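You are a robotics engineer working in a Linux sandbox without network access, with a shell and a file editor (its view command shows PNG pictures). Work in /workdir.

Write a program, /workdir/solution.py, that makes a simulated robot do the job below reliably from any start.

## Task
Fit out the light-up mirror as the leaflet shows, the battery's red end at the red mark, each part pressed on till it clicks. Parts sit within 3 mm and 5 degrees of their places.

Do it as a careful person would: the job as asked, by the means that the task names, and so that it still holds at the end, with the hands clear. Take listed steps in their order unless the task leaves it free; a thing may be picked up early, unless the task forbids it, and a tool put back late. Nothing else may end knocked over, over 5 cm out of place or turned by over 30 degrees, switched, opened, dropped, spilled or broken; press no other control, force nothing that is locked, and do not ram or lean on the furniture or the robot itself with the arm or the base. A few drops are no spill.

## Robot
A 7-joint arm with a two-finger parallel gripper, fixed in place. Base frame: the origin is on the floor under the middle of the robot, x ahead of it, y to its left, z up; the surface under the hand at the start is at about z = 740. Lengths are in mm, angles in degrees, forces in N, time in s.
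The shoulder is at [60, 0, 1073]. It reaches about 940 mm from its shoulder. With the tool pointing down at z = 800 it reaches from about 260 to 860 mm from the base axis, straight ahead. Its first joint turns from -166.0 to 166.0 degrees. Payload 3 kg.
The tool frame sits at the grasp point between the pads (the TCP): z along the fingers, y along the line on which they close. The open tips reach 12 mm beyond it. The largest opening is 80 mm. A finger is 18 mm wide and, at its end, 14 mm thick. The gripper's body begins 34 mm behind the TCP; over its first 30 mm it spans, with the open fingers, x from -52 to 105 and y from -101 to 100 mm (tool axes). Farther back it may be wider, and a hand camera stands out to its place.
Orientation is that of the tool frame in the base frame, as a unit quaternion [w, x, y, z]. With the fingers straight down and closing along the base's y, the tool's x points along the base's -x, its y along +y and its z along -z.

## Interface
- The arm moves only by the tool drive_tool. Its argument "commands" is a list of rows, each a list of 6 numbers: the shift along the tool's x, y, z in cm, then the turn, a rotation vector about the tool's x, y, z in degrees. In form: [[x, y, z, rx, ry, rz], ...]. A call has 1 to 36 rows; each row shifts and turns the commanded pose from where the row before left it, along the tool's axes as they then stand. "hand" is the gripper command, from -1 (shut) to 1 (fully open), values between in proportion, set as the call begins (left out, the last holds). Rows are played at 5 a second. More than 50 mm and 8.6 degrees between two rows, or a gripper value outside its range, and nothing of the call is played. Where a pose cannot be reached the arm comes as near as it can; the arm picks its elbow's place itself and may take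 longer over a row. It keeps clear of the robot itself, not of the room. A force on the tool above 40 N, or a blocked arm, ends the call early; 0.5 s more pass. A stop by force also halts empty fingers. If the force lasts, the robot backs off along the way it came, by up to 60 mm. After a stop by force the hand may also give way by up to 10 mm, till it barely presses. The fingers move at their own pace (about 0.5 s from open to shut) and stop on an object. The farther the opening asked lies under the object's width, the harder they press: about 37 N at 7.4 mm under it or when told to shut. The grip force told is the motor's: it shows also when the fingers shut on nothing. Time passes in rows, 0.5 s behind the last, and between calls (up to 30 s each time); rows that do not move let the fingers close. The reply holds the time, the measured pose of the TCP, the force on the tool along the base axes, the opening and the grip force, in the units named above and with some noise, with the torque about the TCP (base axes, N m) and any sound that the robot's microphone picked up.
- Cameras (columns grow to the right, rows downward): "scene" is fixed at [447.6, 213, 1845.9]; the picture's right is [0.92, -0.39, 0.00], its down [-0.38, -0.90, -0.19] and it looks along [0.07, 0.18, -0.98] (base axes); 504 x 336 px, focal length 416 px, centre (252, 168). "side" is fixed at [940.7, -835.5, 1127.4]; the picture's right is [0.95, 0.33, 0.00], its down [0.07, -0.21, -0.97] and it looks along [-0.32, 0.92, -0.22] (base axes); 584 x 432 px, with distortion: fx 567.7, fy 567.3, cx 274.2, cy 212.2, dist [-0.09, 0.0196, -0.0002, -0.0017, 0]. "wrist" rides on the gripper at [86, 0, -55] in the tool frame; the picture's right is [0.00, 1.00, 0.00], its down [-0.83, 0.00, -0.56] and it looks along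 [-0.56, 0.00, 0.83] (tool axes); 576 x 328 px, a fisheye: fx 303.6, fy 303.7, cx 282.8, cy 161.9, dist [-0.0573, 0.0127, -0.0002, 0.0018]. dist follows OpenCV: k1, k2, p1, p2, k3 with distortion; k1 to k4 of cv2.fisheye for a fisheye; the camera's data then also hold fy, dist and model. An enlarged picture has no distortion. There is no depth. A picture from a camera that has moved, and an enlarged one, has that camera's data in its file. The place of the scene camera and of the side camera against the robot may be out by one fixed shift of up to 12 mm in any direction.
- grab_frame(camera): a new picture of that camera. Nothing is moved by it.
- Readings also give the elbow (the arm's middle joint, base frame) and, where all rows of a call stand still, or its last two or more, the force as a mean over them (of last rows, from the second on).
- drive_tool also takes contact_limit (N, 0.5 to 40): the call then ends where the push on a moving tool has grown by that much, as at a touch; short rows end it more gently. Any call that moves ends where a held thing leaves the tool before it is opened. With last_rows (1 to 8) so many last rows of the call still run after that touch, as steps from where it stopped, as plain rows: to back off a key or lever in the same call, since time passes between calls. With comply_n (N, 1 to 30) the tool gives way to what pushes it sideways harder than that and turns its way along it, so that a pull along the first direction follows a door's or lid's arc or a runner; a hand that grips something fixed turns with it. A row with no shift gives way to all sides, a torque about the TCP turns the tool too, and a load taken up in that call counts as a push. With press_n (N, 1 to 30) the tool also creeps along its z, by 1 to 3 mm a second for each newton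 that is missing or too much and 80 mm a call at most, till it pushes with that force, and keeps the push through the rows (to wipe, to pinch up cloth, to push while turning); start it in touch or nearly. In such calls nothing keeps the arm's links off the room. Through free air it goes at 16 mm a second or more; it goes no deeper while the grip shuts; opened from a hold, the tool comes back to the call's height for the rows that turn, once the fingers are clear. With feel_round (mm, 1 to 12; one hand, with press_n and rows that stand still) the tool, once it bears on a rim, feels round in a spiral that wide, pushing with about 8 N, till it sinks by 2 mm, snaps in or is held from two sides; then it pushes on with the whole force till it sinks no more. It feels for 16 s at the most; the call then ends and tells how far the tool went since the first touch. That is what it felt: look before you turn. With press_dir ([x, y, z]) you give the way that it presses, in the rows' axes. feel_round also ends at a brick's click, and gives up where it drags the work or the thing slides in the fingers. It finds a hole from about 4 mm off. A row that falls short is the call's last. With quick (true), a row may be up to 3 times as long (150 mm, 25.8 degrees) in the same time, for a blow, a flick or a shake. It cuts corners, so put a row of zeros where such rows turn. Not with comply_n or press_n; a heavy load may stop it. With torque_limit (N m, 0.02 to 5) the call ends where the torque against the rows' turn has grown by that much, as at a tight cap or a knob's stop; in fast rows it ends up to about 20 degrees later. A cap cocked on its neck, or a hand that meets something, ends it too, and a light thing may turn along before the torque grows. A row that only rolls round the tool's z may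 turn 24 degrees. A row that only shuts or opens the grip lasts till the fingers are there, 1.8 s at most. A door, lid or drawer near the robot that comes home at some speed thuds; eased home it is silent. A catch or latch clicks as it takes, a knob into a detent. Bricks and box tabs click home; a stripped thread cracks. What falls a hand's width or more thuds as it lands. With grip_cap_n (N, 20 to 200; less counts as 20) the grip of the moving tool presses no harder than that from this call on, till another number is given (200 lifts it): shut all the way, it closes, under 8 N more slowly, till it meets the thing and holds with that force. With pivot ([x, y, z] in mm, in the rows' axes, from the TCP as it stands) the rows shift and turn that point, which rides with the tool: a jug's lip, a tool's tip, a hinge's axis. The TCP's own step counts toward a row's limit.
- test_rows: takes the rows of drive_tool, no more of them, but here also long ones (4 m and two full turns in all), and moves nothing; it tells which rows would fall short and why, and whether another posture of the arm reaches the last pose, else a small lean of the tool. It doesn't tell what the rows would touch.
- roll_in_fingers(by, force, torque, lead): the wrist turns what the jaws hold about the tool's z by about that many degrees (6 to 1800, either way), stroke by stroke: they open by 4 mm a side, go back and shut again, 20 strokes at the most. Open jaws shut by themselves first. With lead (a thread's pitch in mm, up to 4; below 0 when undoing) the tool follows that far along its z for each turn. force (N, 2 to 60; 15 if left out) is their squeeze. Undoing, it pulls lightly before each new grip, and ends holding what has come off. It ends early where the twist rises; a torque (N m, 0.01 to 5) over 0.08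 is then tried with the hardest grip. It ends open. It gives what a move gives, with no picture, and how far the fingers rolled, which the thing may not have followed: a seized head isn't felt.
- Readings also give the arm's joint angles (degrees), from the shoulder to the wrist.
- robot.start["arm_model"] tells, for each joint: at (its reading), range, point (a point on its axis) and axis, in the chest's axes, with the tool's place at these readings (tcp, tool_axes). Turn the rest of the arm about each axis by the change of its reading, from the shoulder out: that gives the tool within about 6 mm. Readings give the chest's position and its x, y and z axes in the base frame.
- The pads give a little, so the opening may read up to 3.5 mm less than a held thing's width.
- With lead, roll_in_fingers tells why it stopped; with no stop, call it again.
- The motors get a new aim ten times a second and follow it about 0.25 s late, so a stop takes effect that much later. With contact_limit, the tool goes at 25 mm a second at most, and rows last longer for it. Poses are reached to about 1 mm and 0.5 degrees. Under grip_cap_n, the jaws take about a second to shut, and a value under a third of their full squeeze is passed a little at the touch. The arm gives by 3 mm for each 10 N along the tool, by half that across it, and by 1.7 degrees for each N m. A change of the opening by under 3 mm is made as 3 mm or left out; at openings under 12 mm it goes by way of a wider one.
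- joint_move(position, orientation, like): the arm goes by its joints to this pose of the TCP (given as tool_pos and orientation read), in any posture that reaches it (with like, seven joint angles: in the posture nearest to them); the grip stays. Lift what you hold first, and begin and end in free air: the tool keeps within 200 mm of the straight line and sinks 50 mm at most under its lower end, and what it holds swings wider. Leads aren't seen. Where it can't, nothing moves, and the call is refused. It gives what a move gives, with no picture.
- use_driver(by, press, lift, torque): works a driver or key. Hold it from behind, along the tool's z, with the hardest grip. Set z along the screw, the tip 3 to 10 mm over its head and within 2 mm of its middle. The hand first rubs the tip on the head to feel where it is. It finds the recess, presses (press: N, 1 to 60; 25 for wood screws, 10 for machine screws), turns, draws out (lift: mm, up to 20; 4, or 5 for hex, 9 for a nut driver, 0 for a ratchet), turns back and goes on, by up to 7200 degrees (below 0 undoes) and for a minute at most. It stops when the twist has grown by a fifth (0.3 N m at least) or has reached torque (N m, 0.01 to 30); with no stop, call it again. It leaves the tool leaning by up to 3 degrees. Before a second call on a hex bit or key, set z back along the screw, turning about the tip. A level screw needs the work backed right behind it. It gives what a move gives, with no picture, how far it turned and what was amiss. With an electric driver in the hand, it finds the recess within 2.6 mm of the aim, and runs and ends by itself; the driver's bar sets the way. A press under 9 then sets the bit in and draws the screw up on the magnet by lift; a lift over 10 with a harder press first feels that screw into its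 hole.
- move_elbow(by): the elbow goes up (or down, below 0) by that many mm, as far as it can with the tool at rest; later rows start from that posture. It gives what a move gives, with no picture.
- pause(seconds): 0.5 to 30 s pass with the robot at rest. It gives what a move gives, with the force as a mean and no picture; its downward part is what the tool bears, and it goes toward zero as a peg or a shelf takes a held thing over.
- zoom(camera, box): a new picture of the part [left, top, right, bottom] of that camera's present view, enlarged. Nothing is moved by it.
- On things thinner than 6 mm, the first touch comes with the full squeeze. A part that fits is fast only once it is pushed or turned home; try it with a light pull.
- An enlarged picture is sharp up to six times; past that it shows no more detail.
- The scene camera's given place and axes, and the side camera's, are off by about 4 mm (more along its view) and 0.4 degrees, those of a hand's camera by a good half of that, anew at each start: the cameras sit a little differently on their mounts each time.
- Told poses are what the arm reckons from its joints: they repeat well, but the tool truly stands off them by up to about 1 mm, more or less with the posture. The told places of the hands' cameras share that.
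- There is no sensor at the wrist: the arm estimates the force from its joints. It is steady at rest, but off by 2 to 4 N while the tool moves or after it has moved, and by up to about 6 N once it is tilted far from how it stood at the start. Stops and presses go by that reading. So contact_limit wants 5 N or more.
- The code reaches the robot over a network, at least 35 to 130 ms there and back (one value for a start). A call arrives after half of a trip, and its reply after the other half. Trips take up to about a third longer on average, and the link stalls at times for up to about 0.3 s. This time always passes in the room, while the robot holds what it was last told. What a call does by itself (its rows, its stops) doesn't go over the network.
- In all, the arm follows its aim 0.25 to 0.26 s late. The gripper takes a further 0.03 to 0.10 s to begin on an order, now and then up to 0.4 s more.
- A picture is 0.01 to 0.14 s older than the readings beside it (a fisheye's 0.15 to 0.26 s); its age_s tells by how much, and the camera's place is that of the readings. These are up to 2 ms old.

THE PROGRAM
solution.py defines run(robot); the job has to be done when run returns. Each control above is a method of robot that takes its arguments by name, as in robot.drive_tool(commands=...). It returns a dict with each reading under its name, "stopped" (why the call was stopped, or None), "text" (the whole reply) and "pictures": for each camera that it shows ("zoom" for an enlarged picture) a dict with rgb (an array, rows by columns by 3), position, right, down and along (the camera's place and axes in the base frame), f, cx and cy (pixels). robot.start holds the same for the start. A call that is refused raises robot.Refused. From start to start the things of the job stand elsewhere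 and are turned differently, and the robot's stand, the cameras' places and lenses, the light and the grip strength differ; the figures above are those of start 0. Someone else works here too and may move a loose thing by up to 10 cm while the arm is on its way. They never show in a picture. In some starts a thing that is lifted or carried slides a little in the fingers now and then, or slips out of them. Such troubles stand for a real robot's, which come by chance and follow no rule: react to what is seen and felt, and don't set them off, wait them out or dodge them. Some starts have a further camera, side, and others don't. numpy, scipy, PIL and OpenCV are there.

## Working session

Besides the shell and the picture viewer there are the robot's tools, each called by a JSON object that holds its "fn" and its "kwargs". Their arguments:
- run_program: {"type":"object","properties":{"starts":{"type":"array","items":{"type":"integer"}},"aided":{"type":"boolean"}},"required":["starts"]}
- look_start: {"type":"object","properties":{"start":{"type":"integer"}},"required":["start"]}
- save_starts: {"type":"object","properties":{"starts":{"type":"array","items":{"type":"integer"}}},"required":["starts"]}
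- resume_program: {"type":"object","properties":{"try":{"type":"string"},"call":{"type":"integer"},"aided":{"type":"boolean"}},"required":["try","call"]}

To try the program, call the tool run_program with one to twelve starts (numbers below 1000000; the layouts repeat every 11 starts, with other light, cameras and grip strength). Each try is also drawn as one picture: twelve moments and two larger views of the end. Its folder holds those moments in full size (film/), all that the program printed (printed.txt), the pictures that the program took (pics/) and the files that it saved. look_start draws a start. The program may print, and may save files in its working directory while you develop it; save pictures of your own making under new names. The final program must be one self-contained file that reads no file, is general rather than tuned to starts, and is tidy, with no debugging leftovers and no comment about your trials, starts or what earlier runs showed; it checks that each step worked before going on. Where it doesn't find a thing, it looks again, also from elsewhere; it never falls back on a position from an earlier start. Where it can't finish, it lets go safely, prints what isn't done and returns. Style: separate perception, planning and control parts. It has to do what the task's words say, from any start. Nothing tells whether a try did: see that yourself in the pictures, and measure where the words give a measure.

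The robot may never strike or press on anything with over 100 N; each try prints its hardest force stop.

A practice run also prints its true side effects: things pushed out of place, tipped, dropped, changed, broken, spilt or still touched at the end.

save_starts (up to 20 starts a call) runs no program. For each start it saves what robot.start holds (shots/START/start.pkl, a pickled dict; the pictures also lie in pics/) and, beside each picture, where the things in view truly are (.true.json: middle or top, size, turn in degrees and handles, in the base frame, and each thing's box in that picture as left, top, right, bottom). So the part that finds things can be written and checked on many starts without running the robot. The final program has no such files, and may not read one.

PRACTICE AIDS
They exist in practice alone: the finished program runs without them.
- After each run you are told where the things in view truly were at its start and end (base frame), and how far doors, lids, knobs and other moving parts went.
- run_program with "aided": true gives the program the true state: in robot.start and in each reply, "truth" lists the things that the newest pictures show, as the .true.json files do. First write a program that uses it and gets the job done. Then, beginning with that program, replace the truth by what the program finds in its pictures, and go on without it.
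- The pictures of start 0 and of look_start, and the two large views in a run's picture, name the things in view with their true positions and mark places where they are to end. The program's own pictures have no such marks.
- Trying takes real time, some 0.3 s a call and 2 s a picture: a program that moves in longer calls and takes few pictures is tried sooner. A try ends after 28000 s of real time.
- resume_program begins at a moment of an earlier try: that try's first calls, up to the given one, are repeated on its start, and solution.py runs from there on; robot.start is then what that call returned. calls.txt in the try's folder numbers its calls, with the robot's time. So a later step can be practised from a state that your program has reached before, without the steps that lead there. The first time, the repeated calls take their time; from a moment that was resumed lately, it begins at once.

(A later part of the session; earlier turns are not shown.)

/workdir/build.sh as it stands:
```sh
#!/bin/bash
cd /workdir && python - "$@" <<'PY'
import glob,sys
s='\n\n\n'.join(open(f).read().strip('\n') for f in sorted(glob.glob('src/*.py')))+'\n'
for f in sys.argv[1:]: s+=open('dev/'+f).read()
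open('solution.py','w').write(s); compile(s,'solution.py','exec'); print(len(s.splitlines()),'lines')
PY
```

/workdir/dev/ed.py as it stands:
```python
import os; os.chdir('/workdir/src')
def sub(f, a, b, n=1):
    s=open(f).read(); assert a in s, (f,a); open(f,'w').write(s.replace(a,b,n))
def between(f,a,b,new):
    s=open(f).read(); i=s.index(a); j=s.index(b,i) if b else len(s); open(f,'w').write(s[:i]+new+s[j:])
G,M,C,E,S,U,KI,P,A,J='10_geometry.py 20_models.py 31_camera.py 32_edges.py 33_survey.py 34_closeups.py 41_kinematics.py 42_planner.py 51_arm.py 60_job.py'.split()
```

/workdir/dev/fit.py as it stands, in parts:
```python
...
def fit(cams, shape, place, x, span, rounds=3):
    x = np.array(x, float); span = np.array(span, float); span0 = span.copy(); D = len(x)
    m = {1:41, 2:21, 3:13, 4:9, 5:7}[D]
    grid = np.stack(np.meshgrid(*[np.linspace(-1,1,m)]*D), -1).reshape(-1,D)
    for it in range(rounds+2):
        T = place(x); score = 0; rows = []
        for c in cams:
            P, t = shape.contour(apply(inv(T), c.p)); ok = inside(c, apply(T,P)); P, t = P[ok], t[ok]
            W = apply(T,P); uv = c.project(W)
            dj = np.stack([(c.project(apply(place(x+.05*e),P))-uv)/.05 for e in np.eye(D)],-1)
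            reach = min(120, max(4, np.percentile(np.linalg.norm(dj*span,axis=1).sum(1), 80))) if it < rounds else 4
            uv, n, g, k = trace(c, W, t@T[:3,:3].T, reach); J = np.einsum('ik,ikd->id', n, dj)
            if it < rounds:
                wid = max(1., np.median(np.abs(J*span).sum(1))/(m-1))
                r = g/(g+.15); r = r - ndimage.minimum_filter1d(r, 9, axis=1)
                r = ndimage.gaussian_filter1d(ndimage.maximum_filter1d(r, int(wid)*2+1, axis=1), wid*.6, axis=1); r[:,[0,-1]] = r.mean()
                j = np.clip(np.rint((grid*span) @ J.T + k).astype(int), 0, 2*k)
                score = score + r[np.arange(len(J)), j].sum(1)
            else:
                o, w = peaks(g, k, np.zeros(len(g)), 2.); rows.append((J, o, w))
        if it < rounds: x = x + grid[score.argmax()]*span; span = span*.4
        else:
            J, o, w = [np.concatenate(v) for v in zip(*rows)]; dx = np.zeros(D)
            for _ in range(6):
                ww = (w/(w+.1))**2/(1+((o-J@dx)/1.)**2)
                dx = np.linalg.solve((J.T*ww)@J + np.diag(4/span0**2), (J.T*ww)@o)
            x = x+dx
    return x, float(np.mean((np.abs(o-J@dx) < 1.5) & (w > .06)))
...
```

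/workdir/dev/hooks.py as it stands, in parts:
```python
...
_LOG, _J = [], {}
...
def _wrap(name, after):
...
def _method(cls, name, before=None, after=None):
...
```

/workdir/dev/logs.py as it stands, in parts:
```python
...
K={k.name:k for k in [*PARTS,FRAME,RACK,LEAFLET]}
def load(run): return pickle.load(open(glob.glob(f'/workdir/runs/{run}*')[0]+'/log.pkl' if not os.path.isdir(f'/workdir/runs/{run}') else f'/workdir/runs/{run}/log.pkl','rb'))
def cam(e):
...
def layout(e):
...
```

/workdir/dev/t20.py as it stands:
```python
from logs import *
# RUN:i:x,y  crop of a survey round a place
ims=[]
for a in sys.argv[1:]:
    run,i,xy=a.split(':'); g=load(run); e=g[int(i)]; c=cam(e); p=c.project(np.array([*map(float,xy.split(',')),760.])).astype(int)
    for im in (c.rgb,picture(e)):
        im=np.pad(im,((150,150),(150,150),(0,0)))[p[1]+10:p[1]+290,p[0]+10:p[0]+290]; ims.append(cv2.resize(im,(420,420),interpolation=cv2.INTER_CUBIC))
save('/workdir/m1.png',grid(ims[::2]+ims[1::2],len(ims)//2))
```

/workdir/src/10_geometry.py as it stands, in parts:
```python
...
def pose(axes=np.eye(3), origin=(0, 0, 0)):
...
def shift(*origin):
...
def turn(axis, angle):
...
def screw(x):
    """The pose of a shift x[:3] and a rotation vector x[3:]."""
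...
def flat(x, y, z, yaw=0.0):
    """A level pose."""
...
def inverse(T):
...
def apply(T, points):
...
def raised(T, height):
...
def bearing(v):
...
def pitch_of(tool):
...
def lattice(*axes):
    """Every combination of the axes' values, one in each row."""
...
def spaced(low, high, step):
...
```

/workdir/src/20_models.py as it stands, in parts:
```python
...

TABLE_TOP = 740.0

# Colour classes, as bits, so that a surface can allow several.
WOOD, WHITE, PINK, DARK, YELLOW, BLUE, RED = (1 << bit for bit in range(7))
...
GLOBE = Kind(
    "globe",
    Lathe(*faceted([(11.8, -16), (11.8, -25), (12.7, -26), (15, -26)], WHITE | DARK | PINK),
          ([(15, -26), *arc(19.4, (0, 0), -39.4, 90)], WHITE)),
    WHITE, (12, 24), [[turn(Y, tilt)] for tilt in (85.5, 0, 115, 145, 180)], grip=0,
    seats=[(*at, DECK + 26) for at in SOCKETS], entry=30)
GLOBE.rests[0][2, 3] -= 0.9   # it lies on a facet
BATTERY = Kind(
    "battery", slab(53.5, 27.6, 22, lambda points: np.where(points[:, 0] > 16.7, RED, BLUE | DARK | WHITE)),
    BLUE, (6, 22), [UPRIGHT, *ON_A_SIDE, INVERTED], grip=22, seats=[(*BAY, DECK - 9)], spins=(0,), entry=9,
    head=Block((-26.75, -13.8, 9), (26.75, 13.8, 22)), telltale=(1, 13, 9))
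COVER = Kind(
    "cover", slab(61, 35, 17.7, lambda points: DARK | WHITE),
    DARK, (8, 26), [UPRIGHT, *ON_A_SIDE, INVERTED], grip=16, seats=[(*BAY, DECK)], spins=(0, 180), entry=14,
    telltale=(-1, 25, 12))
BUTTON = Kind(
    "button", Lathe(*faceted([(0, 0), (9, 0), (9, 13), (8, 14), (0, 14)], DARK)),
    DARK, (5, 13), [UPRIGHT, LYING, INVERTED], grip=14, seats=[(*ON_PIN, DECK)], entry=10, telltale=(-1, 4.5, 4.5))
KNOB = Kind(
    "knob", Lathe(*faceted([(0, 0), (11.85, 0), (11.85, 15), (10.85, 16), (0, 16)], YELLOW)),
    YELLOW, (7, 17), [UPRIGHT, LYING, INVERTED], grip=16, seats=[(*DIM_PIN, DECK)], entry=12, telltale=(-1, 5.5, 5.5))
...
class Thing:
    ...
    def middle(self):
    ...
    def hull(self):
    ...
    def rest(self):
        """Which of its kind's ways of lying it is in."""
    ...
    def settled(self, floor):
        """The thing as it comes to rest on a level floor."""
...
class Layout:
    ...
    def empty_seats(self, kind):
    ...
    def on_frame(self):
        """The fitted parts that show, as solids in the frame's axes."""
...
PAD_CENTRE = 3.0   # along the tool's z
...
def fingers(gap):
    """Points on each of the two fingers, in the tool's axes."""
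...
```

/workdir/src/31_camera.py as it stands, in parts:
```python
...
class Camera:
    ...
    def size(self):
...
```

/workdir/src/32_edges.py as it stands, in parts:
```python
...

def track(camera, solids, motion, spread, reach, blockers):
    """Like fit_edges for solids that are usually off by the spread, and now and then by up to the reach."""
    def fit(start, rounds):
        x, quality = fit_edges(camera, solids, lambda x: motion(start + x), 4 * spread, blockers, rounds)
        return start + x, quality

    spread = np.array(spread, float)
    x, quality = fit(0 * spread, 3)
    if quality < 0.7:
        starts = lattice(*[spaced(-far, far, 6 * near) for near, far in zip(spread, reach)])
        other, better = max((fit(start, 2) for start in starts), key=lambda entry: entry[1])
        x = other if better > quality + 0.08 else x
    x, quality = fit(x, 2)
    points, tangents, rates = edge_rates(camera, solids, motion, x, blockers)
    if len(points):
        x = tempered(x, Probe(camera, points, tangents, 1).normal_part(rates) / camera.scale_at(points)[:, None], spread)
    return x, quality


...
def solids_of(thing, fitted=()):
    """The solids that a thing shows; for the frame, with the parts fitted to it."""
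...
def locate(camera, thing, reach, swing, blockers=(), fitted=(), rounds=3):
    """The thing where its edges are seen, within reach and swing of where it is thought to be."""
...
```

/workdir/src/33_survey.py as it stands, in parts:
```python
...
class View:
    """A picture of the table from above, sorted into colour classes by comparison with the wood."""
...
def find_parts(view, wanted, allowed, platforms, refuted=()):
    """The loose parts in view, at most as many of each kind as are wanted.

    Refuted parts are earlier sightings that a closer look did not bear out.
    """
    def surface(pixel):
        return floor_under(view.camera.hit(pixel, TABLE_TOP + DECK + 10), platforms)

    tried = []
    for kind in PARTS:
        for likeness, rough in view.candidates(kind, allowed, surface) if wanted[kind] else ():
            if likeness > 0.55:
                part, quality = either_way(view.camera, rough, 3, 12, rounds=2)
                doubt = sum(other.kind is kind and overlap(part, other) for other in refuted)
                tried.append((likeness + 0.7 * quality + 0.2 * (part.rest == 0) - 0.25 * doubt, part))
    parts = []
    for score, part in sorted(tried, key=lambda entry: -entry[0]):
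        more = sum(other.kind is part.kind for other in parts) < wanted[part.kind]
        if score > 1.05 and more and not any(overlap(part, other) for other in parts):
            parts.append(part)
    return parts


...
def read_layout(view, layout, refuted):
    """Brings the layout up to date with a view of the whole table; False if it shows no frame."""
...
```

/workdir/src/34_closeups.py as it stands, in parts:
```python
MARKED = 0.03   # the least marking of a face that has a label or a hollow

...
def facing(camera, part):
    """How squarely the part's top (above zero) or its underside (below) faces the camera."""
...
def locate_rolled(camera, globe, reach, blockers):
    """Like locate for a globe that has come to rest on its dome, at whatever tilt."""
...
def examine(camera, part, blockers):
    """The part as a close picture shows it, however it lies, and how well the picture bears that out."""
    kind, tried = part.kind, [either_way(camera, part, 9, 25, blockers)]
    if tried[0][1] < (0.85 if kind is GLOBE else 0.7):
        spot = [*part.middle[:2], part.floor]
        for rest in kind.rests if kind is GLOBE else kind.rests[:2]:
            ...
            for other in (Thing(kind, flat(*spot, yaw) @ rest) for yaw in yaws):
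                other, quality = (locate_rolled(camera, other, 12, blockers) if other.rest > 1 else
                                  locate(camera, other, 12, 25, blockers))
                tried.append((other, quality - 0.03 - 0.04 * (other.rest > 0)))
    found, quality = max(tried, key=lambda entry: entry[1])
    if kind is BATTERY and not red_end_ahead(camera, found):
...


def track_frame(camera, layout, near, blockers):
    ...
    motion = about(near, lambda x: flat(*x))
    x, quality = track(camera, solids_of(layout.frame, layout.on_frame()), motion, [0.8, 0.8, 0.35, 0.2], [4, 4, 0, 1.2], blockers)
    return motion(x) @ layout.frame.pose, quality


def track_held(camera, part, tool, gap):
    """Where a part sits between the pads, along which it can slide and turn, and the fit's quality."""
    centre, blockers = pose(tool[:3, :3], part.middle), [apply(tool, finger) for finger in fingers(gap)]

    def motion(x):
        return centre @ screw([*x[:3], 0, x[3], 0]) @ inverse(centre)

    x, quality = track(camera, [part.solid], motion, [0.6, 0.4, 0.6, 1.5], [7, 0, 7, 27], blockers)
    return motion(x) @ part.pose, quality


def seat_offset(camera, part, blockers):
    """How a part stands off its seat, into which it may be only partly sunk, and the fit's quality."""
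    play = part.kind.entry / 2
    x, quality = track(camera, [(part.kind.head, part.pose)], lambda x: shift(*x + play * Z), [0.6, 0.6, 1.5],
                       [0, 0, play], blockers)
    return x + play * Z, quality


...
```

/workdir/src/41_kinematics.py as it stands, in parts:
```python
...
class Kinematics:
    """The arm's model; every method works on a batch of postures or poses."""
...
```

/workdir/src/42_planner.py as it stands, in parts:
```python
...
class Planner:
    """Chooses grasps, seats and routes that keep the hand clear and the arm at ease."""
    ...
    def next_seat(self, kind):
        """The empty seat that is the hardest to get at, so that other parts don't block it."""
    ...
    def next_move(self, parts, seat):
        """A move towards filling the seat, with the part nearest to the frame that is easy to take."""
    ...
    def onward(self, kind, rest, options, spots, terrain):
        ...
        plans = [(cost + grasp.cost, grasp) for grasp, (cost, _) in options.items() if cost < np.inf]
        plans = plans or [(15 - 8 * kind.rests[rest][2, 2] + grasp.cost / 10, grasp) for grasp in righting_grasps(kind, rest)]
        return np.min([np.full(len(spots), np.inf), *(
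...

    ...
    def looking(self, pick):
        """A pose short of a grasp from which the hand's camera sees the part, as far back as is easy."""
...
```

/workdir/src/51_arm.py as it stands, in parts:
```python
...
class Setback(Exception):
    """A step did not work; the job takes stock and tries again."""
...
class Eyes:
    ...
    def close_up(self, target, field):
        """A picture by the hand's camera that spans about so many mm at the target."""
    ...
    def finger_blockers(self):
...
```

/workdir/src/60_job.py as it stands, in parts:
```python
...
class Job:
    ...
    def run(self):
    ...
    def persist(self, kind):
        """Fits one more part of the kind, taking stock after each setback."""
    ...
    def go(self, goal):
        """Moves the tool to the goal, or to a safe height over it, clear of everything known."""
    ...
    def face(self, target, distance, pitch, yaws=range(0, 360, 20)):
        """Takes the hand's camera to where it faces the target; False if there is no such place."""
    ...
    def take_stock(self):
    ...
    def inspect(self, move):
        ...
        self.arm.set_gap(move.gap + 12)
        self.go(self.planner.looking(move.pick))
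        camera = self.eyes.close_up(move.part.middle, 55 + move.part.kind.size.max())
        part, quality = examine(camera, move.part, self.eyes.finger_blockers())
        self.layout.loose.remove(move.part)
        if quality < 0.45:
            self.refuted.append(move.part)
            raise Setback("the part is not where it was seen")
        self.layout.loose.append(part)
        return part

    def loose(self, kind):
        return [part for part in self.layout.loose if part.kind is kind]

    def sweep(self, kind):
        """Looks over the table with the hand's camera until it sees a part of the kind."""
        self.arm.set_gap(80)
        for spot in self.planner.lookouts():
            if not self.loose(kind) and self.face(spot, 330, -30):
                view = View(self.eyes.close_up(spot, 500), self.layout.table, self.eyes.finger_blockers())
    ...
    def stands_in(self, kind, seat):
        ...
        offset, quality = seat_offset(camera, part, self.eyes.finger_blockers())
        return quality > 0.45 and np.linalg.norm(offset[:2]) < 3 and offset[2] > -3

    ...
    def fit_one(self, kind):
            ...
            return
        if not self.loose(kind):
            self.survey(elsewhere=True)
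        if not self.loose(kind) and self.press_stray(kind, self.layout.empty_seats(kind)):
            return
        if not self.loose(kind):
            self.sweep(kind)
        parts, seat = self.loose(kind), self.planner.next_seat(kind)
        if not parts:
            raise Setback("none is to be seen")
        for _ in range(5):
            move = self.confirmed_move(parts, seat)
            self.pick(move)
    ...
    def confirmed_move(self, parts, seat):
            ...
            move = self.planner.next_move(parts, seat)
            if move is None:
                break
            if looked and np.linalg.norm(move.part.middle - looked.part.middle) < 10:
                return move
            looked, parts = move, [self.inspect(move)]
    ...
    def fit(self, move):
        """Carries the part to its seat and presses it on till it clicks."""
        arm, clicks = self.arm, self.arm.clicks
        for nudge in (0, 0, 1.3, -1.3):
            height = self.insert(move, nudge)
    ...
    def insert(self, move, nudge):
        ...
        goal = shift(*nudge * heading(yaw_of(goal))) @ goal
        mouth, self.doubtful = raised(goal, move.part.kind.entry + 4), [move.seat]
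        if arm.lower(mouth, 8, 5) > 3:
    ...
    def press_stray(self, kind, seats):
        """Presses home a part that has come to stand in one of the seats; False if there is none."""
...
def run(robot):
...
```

View /workdir/m1.png

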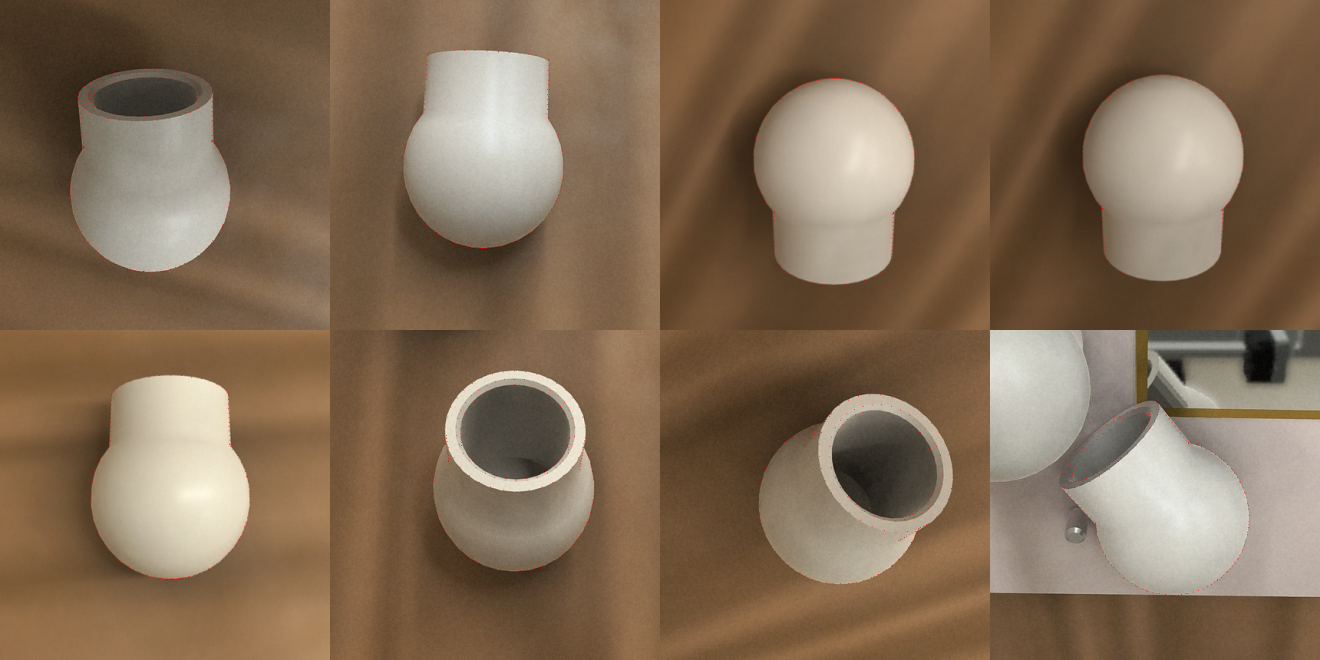

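```bash
cd /workdir/dev && python - <<'E'
from ed import *
sub(M,"GLOBE.rests[0][2, 3] -= 0.9   # it lies on a facet","GLOBE.rests = [raised(rest, -0.9 * (rest[2, 2] < 0.9)) for rest in GLOBE.rests]   # it lies on a facet")
sub(M,"TABLE_TOP = 740.0\n","TABLE_TOP = 740.0\nREACH = 1020.0   # from the base's axis; no part lies farther out\n")
sub(U,'''                other, quality = (locate_rolled(camera, other, 12, blockers) if other.rest > 1 else
                                  locate(camera, other, 12, 25, blockers))
                tried.append((other, quality - 0.03 - 0.04 * (other.rest > 0)))''','''                other, quality = (locate_rolled(camera, other, 12, blockers) if other.rest > 1 else
                                  locate(camera, other, 12, 25, blockers))
                tried.append((other, quality - 0.03 - 0.04 * (other.rest == 1)))''')
sub(U,"MARKED = 0.03 ","MARKED = 0.035 ")
between(U,'def track_held(','def seat_offset(','''def track_held(camera, part, tool, gap):
    """Where a part sits between the pads, along which it can slide and turn, and the fit's quality."""
    centre, blockers = tool @ shift(0, 0, PAD_CENTRE), [apply(tool, finger) for finger in fingers(gap)]
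    offset = apply(inverse(centre), part.middle)

    def motion(x):
        return centre @ shift(*offset) @ screw([*x[:3], 0, x[3], 0]) @ shift(*-offset) @ inverse(centre)

    slides = lattice(spaced(-7, 7, 3.6), [0], spaced(-7, 7, 3.6), spaced(-27, 27, 9))
    turns = [[*apply(turn(Y, angle), offset) - offset, angle] for angle in spaced(-99, 99, 9)]
    x, quality = track(camera, [part.solid], motion, [0.6, 0.4, 0.6, 1.5], [*slides, *turns], blockers)
    return motion(x) @ part.pose, quality


''')
sub(U,"[0, 0, play], blockers)","lattice([0], [0], spaced(-play, play, 9)), blockers)")
sub(U,"    x, quality = track(camera, solids_of(layout.frame, layout.on_frame()), motion, [0.8, 0.8, 0.35, 0.2], [4, 4, 0, 1.2], blockers)",
"    solids, starts = solids_of(layout.frame, layout.on_frame()), lattice([-4, 0, 4], [-4, 0, 4], [0], [-1.2, 0, 1.2])\n    x, quality = track(camera, solids, motion, [0.8, 0.8, 0.35, 0.2], starts, blockers)")
sub(E,'def track(camera, solids, motion, spread, reach, blockers):\n    """Like fit_edges for solids that are usually off by the spread, and now and then by up to the reach."""',
'def track(camera, solids, motion, spread, starts, blockers):\n    """Like fit_edges for solids that are usually off by the spread, and now and then near one of the starts."""')
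sub(E,'''    if quality < 0.7:
        starts = lattice(*[spaced(-far, far, 6 * near) for near, far in zip(spread, reach)])
''','''    if quality < 0.75:
''')
sub(S,"            if likeness > 0.55:","            if likeness > 0.55 and np.linalg.norm(rough.middle[:2]) < REACH:")
sub(S,"- 0.25 * doubt, part))","- 0.25 * min(doubt, 2), part))")
sub(J,'''        self.go(self.planner.looking(move.pick))
        camera = self.eyes.close_up(move.part.middle, 55 + move.part.kind.size.max())
        part, quality = examine(camera, move.part, self.eyes.finger_blockers())
        self.layout.loose.remove(move.part)
        if quality < 0.45:
            self.refuted.append(move.part)
            raise Setback("the part is not where it was seen")
        self.layout.loose.append(part)
        return part
''','''        self.go(self.planner.looking(move.pick))
        part = self.look_at(move.part)
        if part.kind.telltale and abs(part.pose[2, 2]) < 0.5:
            ends = bearing(part.pose[:3, 2]) + np.array([-25, 0, 25, 155, 180, 205])
            part = self.look_at(part) if self.face(part.middle, 170, 10, ends) else part
        return part

    def look_at(self, part):
        """Puts right the layout's entry for a loose part by a picture from where the hand is."""
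        camera = self.eyes.close_up(part.middle, 55 + part.kind.size.max())
        seen, quality = examine(camera, part, self.eyes.finger_blockers())
        self.layout.loose.remove(part)
        if quality < 0.45:
            self.refuted.append(part)
            raise Setback("the part is not where it was seen")
        self.layout.loose.append(seen)
        return seen
''')
sub(J,"return quality > 0.45 and np.linalg.norm(offset[:2]) < 3","return quality > 0.7 and np.linalg.norm(offset[:2]) < 3")
sub(J,'''        if not self.loose(kind) and self.press_stray(kind, self.layout.empty_seats(kind)):
            return
        if not self.loose(kind):
            self.sweep(kind)
''','''        if not self.loose(kind):
            self.sweep(kind)
        if not self.loose(kind) and self.press_stray(kind, self.layout.empty_seats(kind)):
            return
''')
sub(J,'''            if move is None:
                break
''','''            if move is None:
                self.refuted += parts
                break
''')
sub(J,'''        arm, clicks = self.arm, self.arm.clicks
        for nudge''','''        arm, clicks, self.doubtful = self.arm, self.arm.clicks, [move.seat]
        for nudge''')
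sub(J,"        mouth, self.doubtful = raised(goal, move.part.kind.entry + 4), [move.seat]","        mouth = raised(goal, move.part.kind.entry + 4)")
sub(J,"        for _ in range(5):\n            move = self.confirmed_move","        for _ in range(6):\n            move = self.confirmed_move")
E
grep -n "no way" -B2 ../runs/026_start7/printed.txt | grep -B1 -A1 "lamp: no" | cut -c1-120 | head -12
cat > t24.py <<'E'
from logs import *
import time
def plan(run,i,kind,fix=None):
    g=load(run); e=g[i]; L=layout(e); c=cam(e); n=run.split('start')[1]
    read_layout(View(c,L.table),L,[])
    Pl=Planner(Kinematics(pickle.load(open(f'/workdir/shots/{n}/start.pkl','rb'))),L); k=K[kind]
    parts=[p for p in L.loose if p.kind is k]
    if fix is not None:
        L.loose.remove(parts[0]); parts=[Thing(k,flat(*parts[0].middle[:2],parts[0].floor,bearing(parts[0].pose[:3,0]))@k.rests[fix])]; L.loose+=parts
    print(run,i,[(p.middle.round().tolist(),p.rest) for p in parts]); seat=Pl.next_seat(k)
    for _ in range(6):
        t=time.time(); m=Pl.next_move(parts,seat)
        if m is None: print('   NO WAY',round(time.time()-t,1)); return
        print('   rest',m.part.rest,'pitch',round(pitch_of(m.pick)),'->',round(pitch_of(m.put)),'gap',m.gap,'cost %.1f'%m.cost,m.seat,round(time.time()-t,1),'s')
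        if m.seat: return
        h=Thing(k,m.put@inverse(m.grasp.hold)); p=h.settled(TABLE_TOP); print('      drop',round(h.hull[:,2].min()-TABLE_TOP,1)); L.loose.remove(m.part); L.loose.append(p); parts=[p]
if __name__=='__main__':
    plan('026_start3',79,'battery',3); plan('026_start7',117,'knob',2); plan('026_start9',107,'cover'); plan('026_start9',107,'button',2)
E
python t24.py
```

```text
112-     {'contact_limit': 27.8} [1.8, -0.1, -0.9] F [1.7, -0.3, 1.2] gap 14.4 snap stop
113:lamp: no way to take it was found
114-  #48 survey True [1, 8, 1, 1, 1, 1] odd [] [680.4, 31.9, 753.0]
115:lamp: no way to take it was found
116-  #49 survey True [1, 8, 1, 1, 1, 1] odd [] [680.4, 31.9, 753.0]
117:lamp: no way to take it was found
--
026_start3 79 [([447.0, 256.0, 777.0], 3)]
   rest 3 pitch 0 -> 0 gap 41 cost 30.8 None 3.2 s
      drop 0.3
   rest 3 pitch -54 -> 36 gap 67 cost 22.5 None 5.3 s
      drop 1.4
   rest 2 pitch -54 -> 36 gap 67 cost 9.7 (0, -100, 17.0) 5.3 s
026_start7 117 [([531.0, -36.0, 774.0], 2)]
   rest 2 pitch 0 -> 0 gap 32 cost 37.4 None 2.1 s
      drop 0.3
   rest 2 pitch 0 -> 0 gap 37 cost 30.1 None 7.4 s
      drop 0.3
   rest 2 pitch 0 -> 0 gap 37 cost 29.3 None 7.5 s
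      drop 0.3
   rest 2 pitch 0 -> 0 gap 37 cost 29.3 None 7.5 s
      drop 0.3
   rest 2 pitch 0 -> 0 gap 37 cost 29.3 None 7.3 s
      drop 0.3
   rest 2 pitch 0 -> 0 gap 37 cost 29.3 None 7.6 s
      drop 0.3
026_start9 107 [([430.0, -298.0, 758.0], 1)]
   rest 1 pitch -15 -> -15 gap 74 cost 18.5 None 3.6 s
      drop 0.3
   rest 1 pitch -54 -> 36 gap 74 cost 10.3 None 5.0 s
      drop 6.4
   rest 0 pitch -15 -> -15 gap 48 cost 1.7 (0, -100, 26.0) 0.4 s
026_start9 107 [([401.0, -288.0, 747.0], 2)]
   rest 2 pitch 0 -> 0 gap 31 cost 31.4 None 4.5 s
      drop 0.3
   rest 2 pitch 0 -> 0 gap 31 cost 29.6 None 6.7 s
      drop 0.3
   rest 2 pitch 0 -> 0 gap 31 cost 29.6 None 6.8 s
      drop 0.3
   rest 2 pitch 0 -> 0 gap 31 cost 29.6 None 6.6 s
      drop 0.3
   rest 2 pitch 0 -> 0 gap 31 cost 29.6 None 6.8 s
      drop 0.3
   rest 2 pitch 0 -> 0 gap 31 cost 29.6 None 6.7 s
      drop 0.3
```

```bash
cd /workdir/dev && python - <<'E'
from ed import *
sub(P,"(15 - 8 * kind.rests[rest][2, 2] + grasp.cost / 10, grasp)","(30 - 30 * kind.rests[rest][2, 2] + grasp.cost / 10, grasp)")
E
python - <<'E'
from t24 import *
plan('026_start7',117,'knob',2);  plan('026_start9',107,'button',2); plan('026_start7',48,'lamp'); plan('026_start7',49,'lamp'); plan('026_start7',50,'lamp'); plan('026_start9',50,'globe',3)
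E
grep -A4 "#50 survey" ../runs/026_start7/printed.txt | cut -c1-120; python t20.py 026_start7:48:684,79
```

```text
026_start7 117 [([531.0, -36.0, 774.0], 2)]
   rest 2 pitch 0 -> 0 gap 32 cost 74.4 None 2.0 s
      drop 0.3
   rest 2 pitch -54 -> 36 gap 37 cost 36.2 None 6.9 s
      drop 3.4
   rest 1 pitch -54 -> 36 gap 37 cost 15.2 (105, -100, 26.0) 4.4 s
026_start9 107 [([401.0, -288.0, 747.0], 2)]
   rest 2 pitch -54 -> 36 gap 31 cost 42.3 None 4.2 s
      drop 6.2
   rest 1 pitch -54 -> 36 gap 31 cost 16.9 (-105, -100, 26.0) 4.4 s
026_start7 48 [([647.0, 90.0, 774.0], 0)]
   rest 0 pitch 0 -> 0 gap 42 cost 8.4 None 1.5 s
      drop 0.9
   rest 0 pitch -50 -> 40 gap 29 cost 1.4 (39, 100, 38.0) 0.1 s
026_start7 49 [([654.0, 89.0, 774.0], 0)]
   rest 0 pitch 0 -> 0 gap 29 cost 6.4 None 1.3 s
      drop 0.9
   rest 0 pitch -50 -> 40 gap 29 cost 1.4 (39, 100, 38.0) 0.1 s
026_start7 50 [([647.0, 90.0, 774.0], 0)]
   rest 0 pitch 0 -> 0 gap 42 cost 8.4 None 1.2 s
      drop 0.9
   rest 0 pitch -50 -> 40 gap 29 cost 1.4 (39, 100, 38.0) 0.1 s
026_start9 50 [([450.0, 215.0, 761.0], 3)]
   rest 3 pitch 15 -> -45 gap 52 cost 11.2 None 9.9 s
      drop -0.6
   rest 0 pitch -54 -> 32 gap 52 cost 1.9 (116, -46, 52.0) 0.4 s
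  #50 survey True [1, 8, 1, 1, 1, 1] odd [] [680.4, 31.9, 753.0]
  #51 examine lamp 0 [646.9, 89.2] moved [-6.7, 0.7, 0.0] 6 q0.49
t736 pick lamp [647.0, 89.0] pitch -0 gap 29 cost 6.3 -> [599.0, 453.0]
   gap 14.4 38.3
  #52 examine lamp 0 [588.9, 450.4] moved [-11.8, 1.1, 0.0] 180 q0.81
```

```bash
cd /workdir/dev && cat >> hooks.py <<'E'
_wrap('marking', lambda r, c, p: print('     marking %.3f facing %.2f' % (r, facing(c, p))) if p.rest or (r > MARKED) != (p.kind is BATTERY) else None)
E
cat > flip.py <<'E'

_fg, _rwu = fitting_grasps, right_way_up
def fitting_grasps(kind, rest): return [] if _J.get('sab') and rest else _fg(kind, rest)
def right_way_up(camera, part):
    r = _rwu(camera, part)
    if _J.get('sab'):
        print('     sabotage: would flip', r is not part)
        return part
    return r
def _only_small(self):
    self.take_stock()
    for kind in (BATTERY, COVER, BUTTON, KNOB):
        for part in self.loose(kind):
            part.pose = flat(*part.middle[:2], part.floor, bearing(part.pose[:3, 0])) @ kind.rests[-1]
        _J['sab'] = True
        self.persist(kind)
Job.run = _only_small
_method(Job, 'lay_down', after=lambda self, r, m: _J.update(sab=False) if r.rest == 0 else None)
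_method(Job, 'survey', before=lambda self, *a, **k: _J.update(sab=False))
E
cd .. && ./build.sh hooks.py flip.py
```

```text
2010 lines
```

{"fn": "run_program", "kwargs": {"starts": [0,4,9]}}

```text
start 0: the program ran to its end; ended at 812 s after 447 calls; force stops 0; side effects: none; picture: runs/027_start0/film.png
truly, at the start (base frame, mm): mirror frame middle [490.0, 362.0, 759.0], turned -45.0 degrees; plug-in lamp middle [826.0, 284.0, 748.0], turned -123.0 degrees; frosted globe middle [182.0, 628.0, 758.0], turned -36.0 degrees; plug-in lamp middle [799.0, 314.0, 748.0], turned 9.0 degrees; frosted globe middle [448.0, 645.0, 758.0], turned -162.0 degrees; plug-in lamp middle [789.0, 258.0, 748.0], turned 116.0 degrees; frosted globe middle [424.0, 569.0, 758.0], turned -65.0 degrees; plug-in lamp middle [875.0, 145.0, 748.0], turned 33.0 degrees; frosted globe middle [264.0, 482.0, 758.0], turned 39.0 degrees; plug-in lamp middle [628.0, 143.0, 748.0], turned -24.0 degrees; frosted globe middle [118.0, 519.0, 758.0], turned -45.0 degrees; plug-in lamp middle [756.0, 383.0, 748.0], turned -46.0 degrees; frosted globe middle [525.0, 593.0, 758.0], turned 107.0 degrees; plug-in lamp middle [800.0, 0.0, 748.0], turned -99.0 degrees; frosted globe middle [347.0, 595.0, 758.0], turned -106.0 degrees; plug-in lamp middle [886.0, 214.0, 748.0], turned 39.0 degrees
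truly, at the end (base frame, mm): mirror frame middle [490.0, 361.0, 759.0], turned -45.0 degrees; plug-in lamp middle [826.0, 284.0, 748.0], turned -123.0 degrees; frosted globe middle [182.0, 628.0, 758.0], turned -36.0 degrees; plug-in lamp middle [799.0, 314.0, 748.0], turned 9.0 degrees; frosted globe middle [448.0, 645.0, 758.0], turned -162.0 degrees; plug-in lamp middle [789.0, 258.0, 748.0], turned 116.0 degrees; frosted globe middle [424.0, 569.0, 758.0], turned -65.0 degrees; plug-in lamp middle [875.0, 145.0, 748.0], turned 33.0 degrees; frosted globe middle [264.0, 482.0, 758.0], turned 39.0 degrees; plug-in lamp middle [628.0, 143.0, 748.0], turned -24.0 degrees; frosted globe middle [118.0, 519.0, 758.0], turned -45.0 degrees; plug-in lamp middle [756.0, 383.0, 748.0], turned -46.0 degrees; frosted globe middle [525.0, 593.0, 758.0], turned 107.0 degrees; plug-in lamp middle [800.0, 0.0, 748.0], turned -99.0 degrees; frosted globe middle [347.0, 595.0, 758.0], turned -106.0 degrees; plug-in lamp middle [886.0, 214.0, 748.0], turned 39.0 degrees
                                                                                                                                                                                                                                                                                                                                                                                                                                                                                                                                                                                                                                                                                                                                                                                                                                                                                                                                                                                                                                                                                                                                                                                                                                                                                                                                                                          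                                                                                                                                                                                                                                                                                                                                                                                                                                                                                                                                                                                                                                                                                                                                                                                                                                                                                                                                                                                                                                                                                                                                                                                   
END fitted 2 sim 812 real 836 cpu 213

start 4: the program ran to its end; ended at 740 s after 331 calls; force stops 0; side effects: none; picture: runs/027_start4/film.png
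truly, at the start (base frame, mm): mirror frame middle [396.0, 396.0, 759.0], turned -45.0 degrees; plug-in lamp middle [625.0, 141.0, 748.0], turned -113.0 degrees; frosted globe middle [485.0, 563.0, 758.0], turned -51.0 degrees; plug-in lamp middle [808.0, 314.0, 748.0], turned 49.0 degrees; frosted globe middle [222.0, 604.0, 758.0], turned -108.0 degrees; plug-in lamp middle [556.0, 523.0, 748.0], turned -126.0 degrees; frosted globe middle [111.0, 678.0, 758.0], turned -126.0 degrees; plug-in lamp middle [536.0, 8.0, 748.0], turned 143.0 degrees; frosted globe middle [258.0, 811.0, 758.0], turned -97.0 degrees; plug-in lamp middle [733.0, 299.0, 748.0], turned 86.0 degrees; frosted globe middle [199.0, 515.0, 758.0], turned -177.0 degrees; plug-in lamp middle [474.0, 183.0, 748.0], turned -132.0 degrees; frosted globe middle [318.0, 634.0, 758.0], turned -57.0 degrees; plug-in lamp middle [788.0, 156.0, 748.0], turned -116.0 degrees; frosted globe middle [305.0, 236.0, 758.0], turned -29.0 degrees; plug-in lamp middle [631.0, 72.0, 748.0], turned -151.0 degrees
truly, at the end (base frame, mm): mirror frame middle [395.0, 396.0, 759.0], turned -45.0 degrees; plug-in lamp middle [625.0, 141.0, 748.0], turned -113.0 degrees; frosted globe middle [485.0, 563.0, 758.0], turned -51.0 degrees; plug-in lamp middle [808.0, 314.0, 748.0], turned 49.0 degrees; frosted globe middle [222.0, 604.0, 758.0], turned -108.0 degrees; plug-in lamp middle [556.0, 523.0, 748.0], turned -126.0 degrees; frosted globe middle [111.0, 678.0, 758.0], turned -126.0 degrees; plug-in lamp middle [536.0, 8.0, 748.0], turned 143.0 degrees; frosted globe middle [258.0, 811.0, 758.0], turned -97.0 degrees; plug-in lamp middle [733.0, 299.0, 748.0], turned 86.0 degrees; frosted globe middle [199.0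, 515.0, 758.0], turned -177.0 degrees; plug-in lamp middle [474.0, 183.0, 748.0], turned -132.0 degrees; frosted globe middle [318.0, 634.0, 758.0], turned -57.0 degrees; plug-in lamp middle [788.0, 156.0, 748.0], turned -116.0 degrees; frosted globe middle [305.0, 236.0, 758.0], turned -29.0 degrees; plug-in lamp middle [631.0, 72.0, 748.0], turned -151.0 degrees
                                                                                                                                                                                                                                                                                                                                                                                                                                                                                                                                                                                                                                                                                                                                                                                                                                                                                                                                                                                                                                                                                                                                                                                                                                                                                                                                                                                                                                                                                                                                                                                                                                                                                                                                                                                                                                                                                                                                                                                                                                                                                                                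                                                                                                                                                                                                                                                                                                                                                                                                                                             
END fitted 4 sim 740 real 687 cpu 178

start 9: the program ran to its end; ended at 776 s after 431 calls; force stops 0; side effects: none; picture: runs/027_start9/film.png
truly, at the start (base frame, mm): mirror frame middle [589.0, -108.0, 759.0], turned -91.0 degrees; plug-in lamp middle [714.0, -380.0, 748.0], turned 100.0 degrees; frosted globe middle [696.0, 111.0, 758.0], turned 145.0 degrees; plug-in lamp middle [450.0, -419.0, 748.0], turned -169.0 degrees; frosted globe middle [714.0, 182.0, 758.0], turned -107.0 degrees; plug-in lamp middle [363.0, -393.0, 748.0], turned 156.0 degrees; frosted globe middle [423.0, 131.0, 758.0], turned 158.0 degrees; plug-in lamp middle [353.0, -314.0, 748.0], turned 130.0 degrees; frosted globe middle [451.0, 215.0, 758.0], turned -72.0 degrees; plug-in lamp middle [484.0, -298.0, 748.0], turned -117.0 degrees; frosted globe middle [389.0, 32.0, 758.0], turned -101.0 degrees; plug-in lamp middle [701.0, -292.0, 748.0], turned 22.0 degrees; frosted globe middle [594.0, 366.0, 758.0], turned 139.0 degrees; plug-in lamp middle [526.0, -479.0, 748.0], turned -28.0 degrees; frosted globe middle [530.0, 112.0, 758.0], turned 63.0 degrees; plug-in lamp middle [411.0, -159.0, 748.0], turned -143.0 degrees
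truly, at the end (base frame, mm): mirror frame middle [589.0, -108.0, 759.0], turned -91.0 degrees; plug-in lamp middle [714.0, -380.0, 748.0], turned 100.0 degrees; frosted globe middle [696.0, 111.0, 758.0], turned 145.0 degrees; plug-in lamp middle [450.0, -419.0, 748.0], turned -169.0 degrees; frosted globe middle [714.0, 182.0, 758.0], turned -107.0 degrees; plug-in lamp middle [363.0, -393.0, 748.0], turned 156.0 degrees; frosted globe middle [423.0, 131.0, 758.0], turned 158.0 degrees; plug-in lamp middle [353.0, -314.0, 748.0], turned 130.0 degrees; frosted globe middle [451.0, 215.0, 758.0], turned -72.0 degrees; plug-in lamp middle [484.0, -298.0, 748.0], turned -117.0 degrees; frosted globe middle [389.0, 32.0, 758.0], turned -101.0 degrees; plug-in lamp middle [701.0, -292.0, 748.0], turned 22.0 degrees; frosted globe middle [594.0, 366.0, 758.0], turned 139.0 degrees; plug-in lamp middle [526.0, -479.0, 748.0], turned -28.0 degrees; frosted globe middle [530.0, 112.0, 758.0], turned 63.0 degrees; plug-in lamp middle [411.0, -159.0, 748.0], turned -143.0 degrees
                                                                                                                                                                                                                                                                                                                                                                                                                                                                                                                                                                                                                                                                                                                                                                                                                                                                                                                                                                                                                                                                                                                                                                                                                                                                                                                                                           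                                                                                                                                                                                                                                                                                                                                                                                                                                                                                                                                                                                                                                                                                                                                                                                                                                                                                                                                                                                                                                                                                                                                                                                                  
END fitted 0 sim 776 real 723 cpu 244
```

```bash
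cd /workdir/runs && f(){ grep -vE "^   gap|frame \[|marks|ELBOW|contact_limit': 8|scene|mount" $1/printed.txt | sed -E 's/ moved \[[^]]*\]//; s/ F \[[^]]*\]//; s/\{.contact_limit.: ([0-9.]+)\}/L\1/; s/ +/ /g; s/sabotage: would flip/sab/; s/survey True .*odd/survey/' | cut -c1-75 | tr '\n' ';'; echo; }; f 027_start9 | cut -c1-2300; echo; f 027_start0 | cut -c1-4200
```

```text
 #0 survey [] [595.7, -111.5, 753.0]; #6 survey [] [589.3, -107.6, 753.0]; marking 0.137 facing -0.98; sab True; #7 examine battery 3 [635.0, -533.9] 0 q0.94;t50 pick battery [635.0, -534.0] pitch -54 gap 67 cost 46.5 -> [445.0, -603; sab False; #8 examine battery 2 [449.5, -600.4] 0 q0.91; marking 0.177 facing -0.69; sab True; #9 examine battery 2 [449.5, -600.3] 0 q0.81;t90 pick battery [449.0, -600.0] pitch -54 gap 67 cost 12.3 -> [448.0, -601; marking 0.012 facing 0.90; #10 examine battery 3 [464.5, -605.8] 180 q0.19;battery: the part is not where it was seen; #11 survey [] [589.3, -107.6, 753.0]; #12 survey [] [589.3, -107.6, 753.0]; marking 0.024 facing 0.85; #13 examine battery 3 [453.7, -618.6] 180 q0.46; marking 0.074 facing -0.99; #14 examine battery 0 [443.6, -607.4] 180 q0.61; #15 examine battery 0 [451.6, -617.0] 163 q0.55; marking 0.032 facing 0.86; #16 examine battery 3 [438.3, -612.3] 180 q0.32;battery: the part is not where it was seen; #17 survey [] [589.3, -107.6, 753.0]; #18 survey [] [589.3, -107.6, 753.0]; #20 sits [2.1, 2.9, -3.5] q0.46;battery: none is to be seen; #21 survey [] [589.3, -107.6, 753.0]; #22 survey [] [589.3, -107.6, 753.0]; #24 sits [2.2, 2.9, -3.6] q0.48;battery: none is to be seen; #25 survey [] [589.3, -107.6, 753.0]; #26 survey [] [589.3, -107.6, 753.0]; #28 sits [2.2, 2.9, -3.4] q0.45;battery: none is to be seen; #29 survey [] [589.3, -107.6, 753.0]; #30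 survey [] [589.3, -107.6, 753.0]; #32 sits [2.2, 2.8, -3.4] q0.46;battery: none is to be seen; #33 survey [] [589.3, -107.6, 753.0]; #34 survey [] [589.3, -107.6, 753.0]; #36 sits [2.4, 2.9, -3.3] q0.48;battery: none is to be seen; #37 survey [] [589.3, -107.6, 753.0]; #38 survey [] [589.3, -107.6, 753.0]; #40 sits [2.2, 2.7, -3.3] q0.47;battery: none is to be seen;Stopped: no battery would go on.;Not done: 8 x lamp.;Not done: 8 x globe.;Not done: 1 x battery.;Not done: 1 x cover.;Not done: 1 x button.;Not done: 1 x knob.; ;END fitted 0 sim 776 real 723 cpu 244;

 #0 survey [] [485.1, 369.8, 753.0]; #6 survey [] [490.4, 361.2, 753.0]; marking 0.135 facing -0.93; sab True; #7 examine battery 3 [587.4, 189.7] 1 q0.88;t46 pick battery [587.0, 190.0] pitch -15 gap 67 cost 66.9 -> [650.0, 51.0]; marking 0.128 facing -0.98; sab True; #8 examine battery 3 [650.0, 48.6] 0 q1.00;t82 pick battery [650.0, 49.0] pitch -54 gap 67 cost 47.0 -> [650.0, 55.0]; sab False; #9 examine battery 1 [650.9, 49.6] 0 q0.79; marking 0.175 facing -0.64; sab True; #10 examine battery 1 [651.1, 49.1] 1 q0.73;t116 pick battery [651.0, 49.0] pitch -54 gap 67 cost 14.2 -> [650.0, 52.0]; marking 0.013 facing 0.90; #11 examine battery 3 [664.5, 56.6] 180 q0.18;battery: the part is not where it was seen; #12 survey [] [490.4, 361.2, 753.0]; #13 examine battery 0 [580.5, 48.1] 0 q1.00;t167 pick battery [580.0, 48.0] pitch -15 gap 41 cost 1.0 -> (0, -100, 17.0; #15 held [-0.5, -0.1, 0.1] [0.0, -1.2, -0.0] q0.93; L7 [0.1, 0.2, 5.9] gap 27.2 stop; L15.0 [0.1, -0.0, 4.0] gap 27.2 stop; L31.0 [-0.2, 0.2, -0.1] gap 27.2 snap stop; marking 0.006 facing -0.80; sab True; #16 examine cover 3 [731.5, 73.4] 0 q0.98;t206 pick cover [731.0, 73.0] pitch -0 gap 48 cost 65.2 -> [700.0, 50.0]; marking 0.009 facing -0.98; sab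 True; #17 examine cover 3 [699.6, 50.0] 0 q0.87;t239 pick cover [700.0, 50.0] pitch -54 gap 74 cost 40.7 -> [700.0, -7.0]; sab False; #18 examine cover 1 [699.9, 0.8] 0 q0.93; marking 0.012 facing -0.70; sab True; #19 examine cover 1 [699.8, 0.8] 0 q0.94;t280 pick cover [700.0, 1.0] pitch -54 gap 74 cost 10.8 -> [701.0, -2.0]; #20 examine cover 0 [708.7, 3.8] 90 q0.20;cover: the part is not where it was seen; #21 survey [] [490.4, 361.2, 753.0]; marking 0.071 facing 0.93; #22 examine cover 3 [667.5, -2.5] 180 q0.73;t330 pick cover [667.0, -2.0] pitch -54 gap 74 cost 17.6 -> [700.0, 7.0]; #23 examine cover 1 [700.0, -0.9] 0 q0.82; marking 0.045 facing -0.64; #24 examine cover 1 [700.1, -1.3] 0 q0.80;t370 pick cover [700.0, -1.0] pitch -54 gap 74 cost 7.9 -> (0, -100, 26.0); #26 held [0.1, -0.3, -0.2] [-0.0, 0.3, -0.0] q0.97; L7 [0.2, -0.5, 1.9] gap 60.8 stop; L31.0 [0.6, -0.2, 0.5] gap 60.8 snap stop; marking 0.004 facing -0.81; sab True; #27 examine button 2 [667.7, 281.0] 0 q0.93;t421 pick button [668.0, 281.0] pitch -0 gap 31 cost 66.4 -> [700.0, 50.0]; marking 0.006 facing -0.98; sab True; #28 examine button 2 [698.7, 50.3] 0 q0.96;t459 pick button [699.0, 50.0] pitch -54 gap 31 cost 55.7 -> [700.0, -9.0]; L7 [699.5, -10.4, 864.6] gap 16.6 stop; {'hand': -0.2} [699.5, -10.4, 864.6] gap 30.7 thud, thud ; sab False; #29 examine button 1 [696.7, 1.8] 10 q0.00;button: the part is not where it was seen; #30 survey [] [490.4, 361.2, 753.0]; #31 survey [] [490.4, 361.2, 753.0];button: no way to take it was found; #32 survey [] [490.4, 361.2, 753.0]; #33 survey [] [490.4, 361.2, 753.0];button: no way to take it was found; #34 survey [] [490.4, 361.2, 753.0]; #35 survey [] [490.4, 361.2, 753.0];button: no way to take it was found; #36 survey [] [490.4, 361.2, 753.0]; #37 survey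 [] [490.4, 361.2, 753.0];button: no way to take it was found; #38 survey [] [490.4, 361.2, 753.0]; #39 survey [] [490.4, 361.2, 753.0]; #40 examine button 1 [466.4, 302.6] 98 q0.13;button: the part is not where it was seen; #41 survey [] [490.4, 361.2, 753.0]; #42 survey [] [490.4, 361.2, 753.0]; #43 examine button 1 [501.2, 163.2] 1 q0.26;button: the part is not where it was seen; #44 survey [] [490.4, 361.2, 753.0]; #45 survey [] [490.4, 361.2, 753.0];button: no way to take it was found;Stopped: no button would go on.;Not done: 8 x lamp.;Not done: 8 x globe.;Not done: 1 x button.;Not done: 1 x knob.; ;END fitted 2 sim 812 real 836 cpu 213;
```

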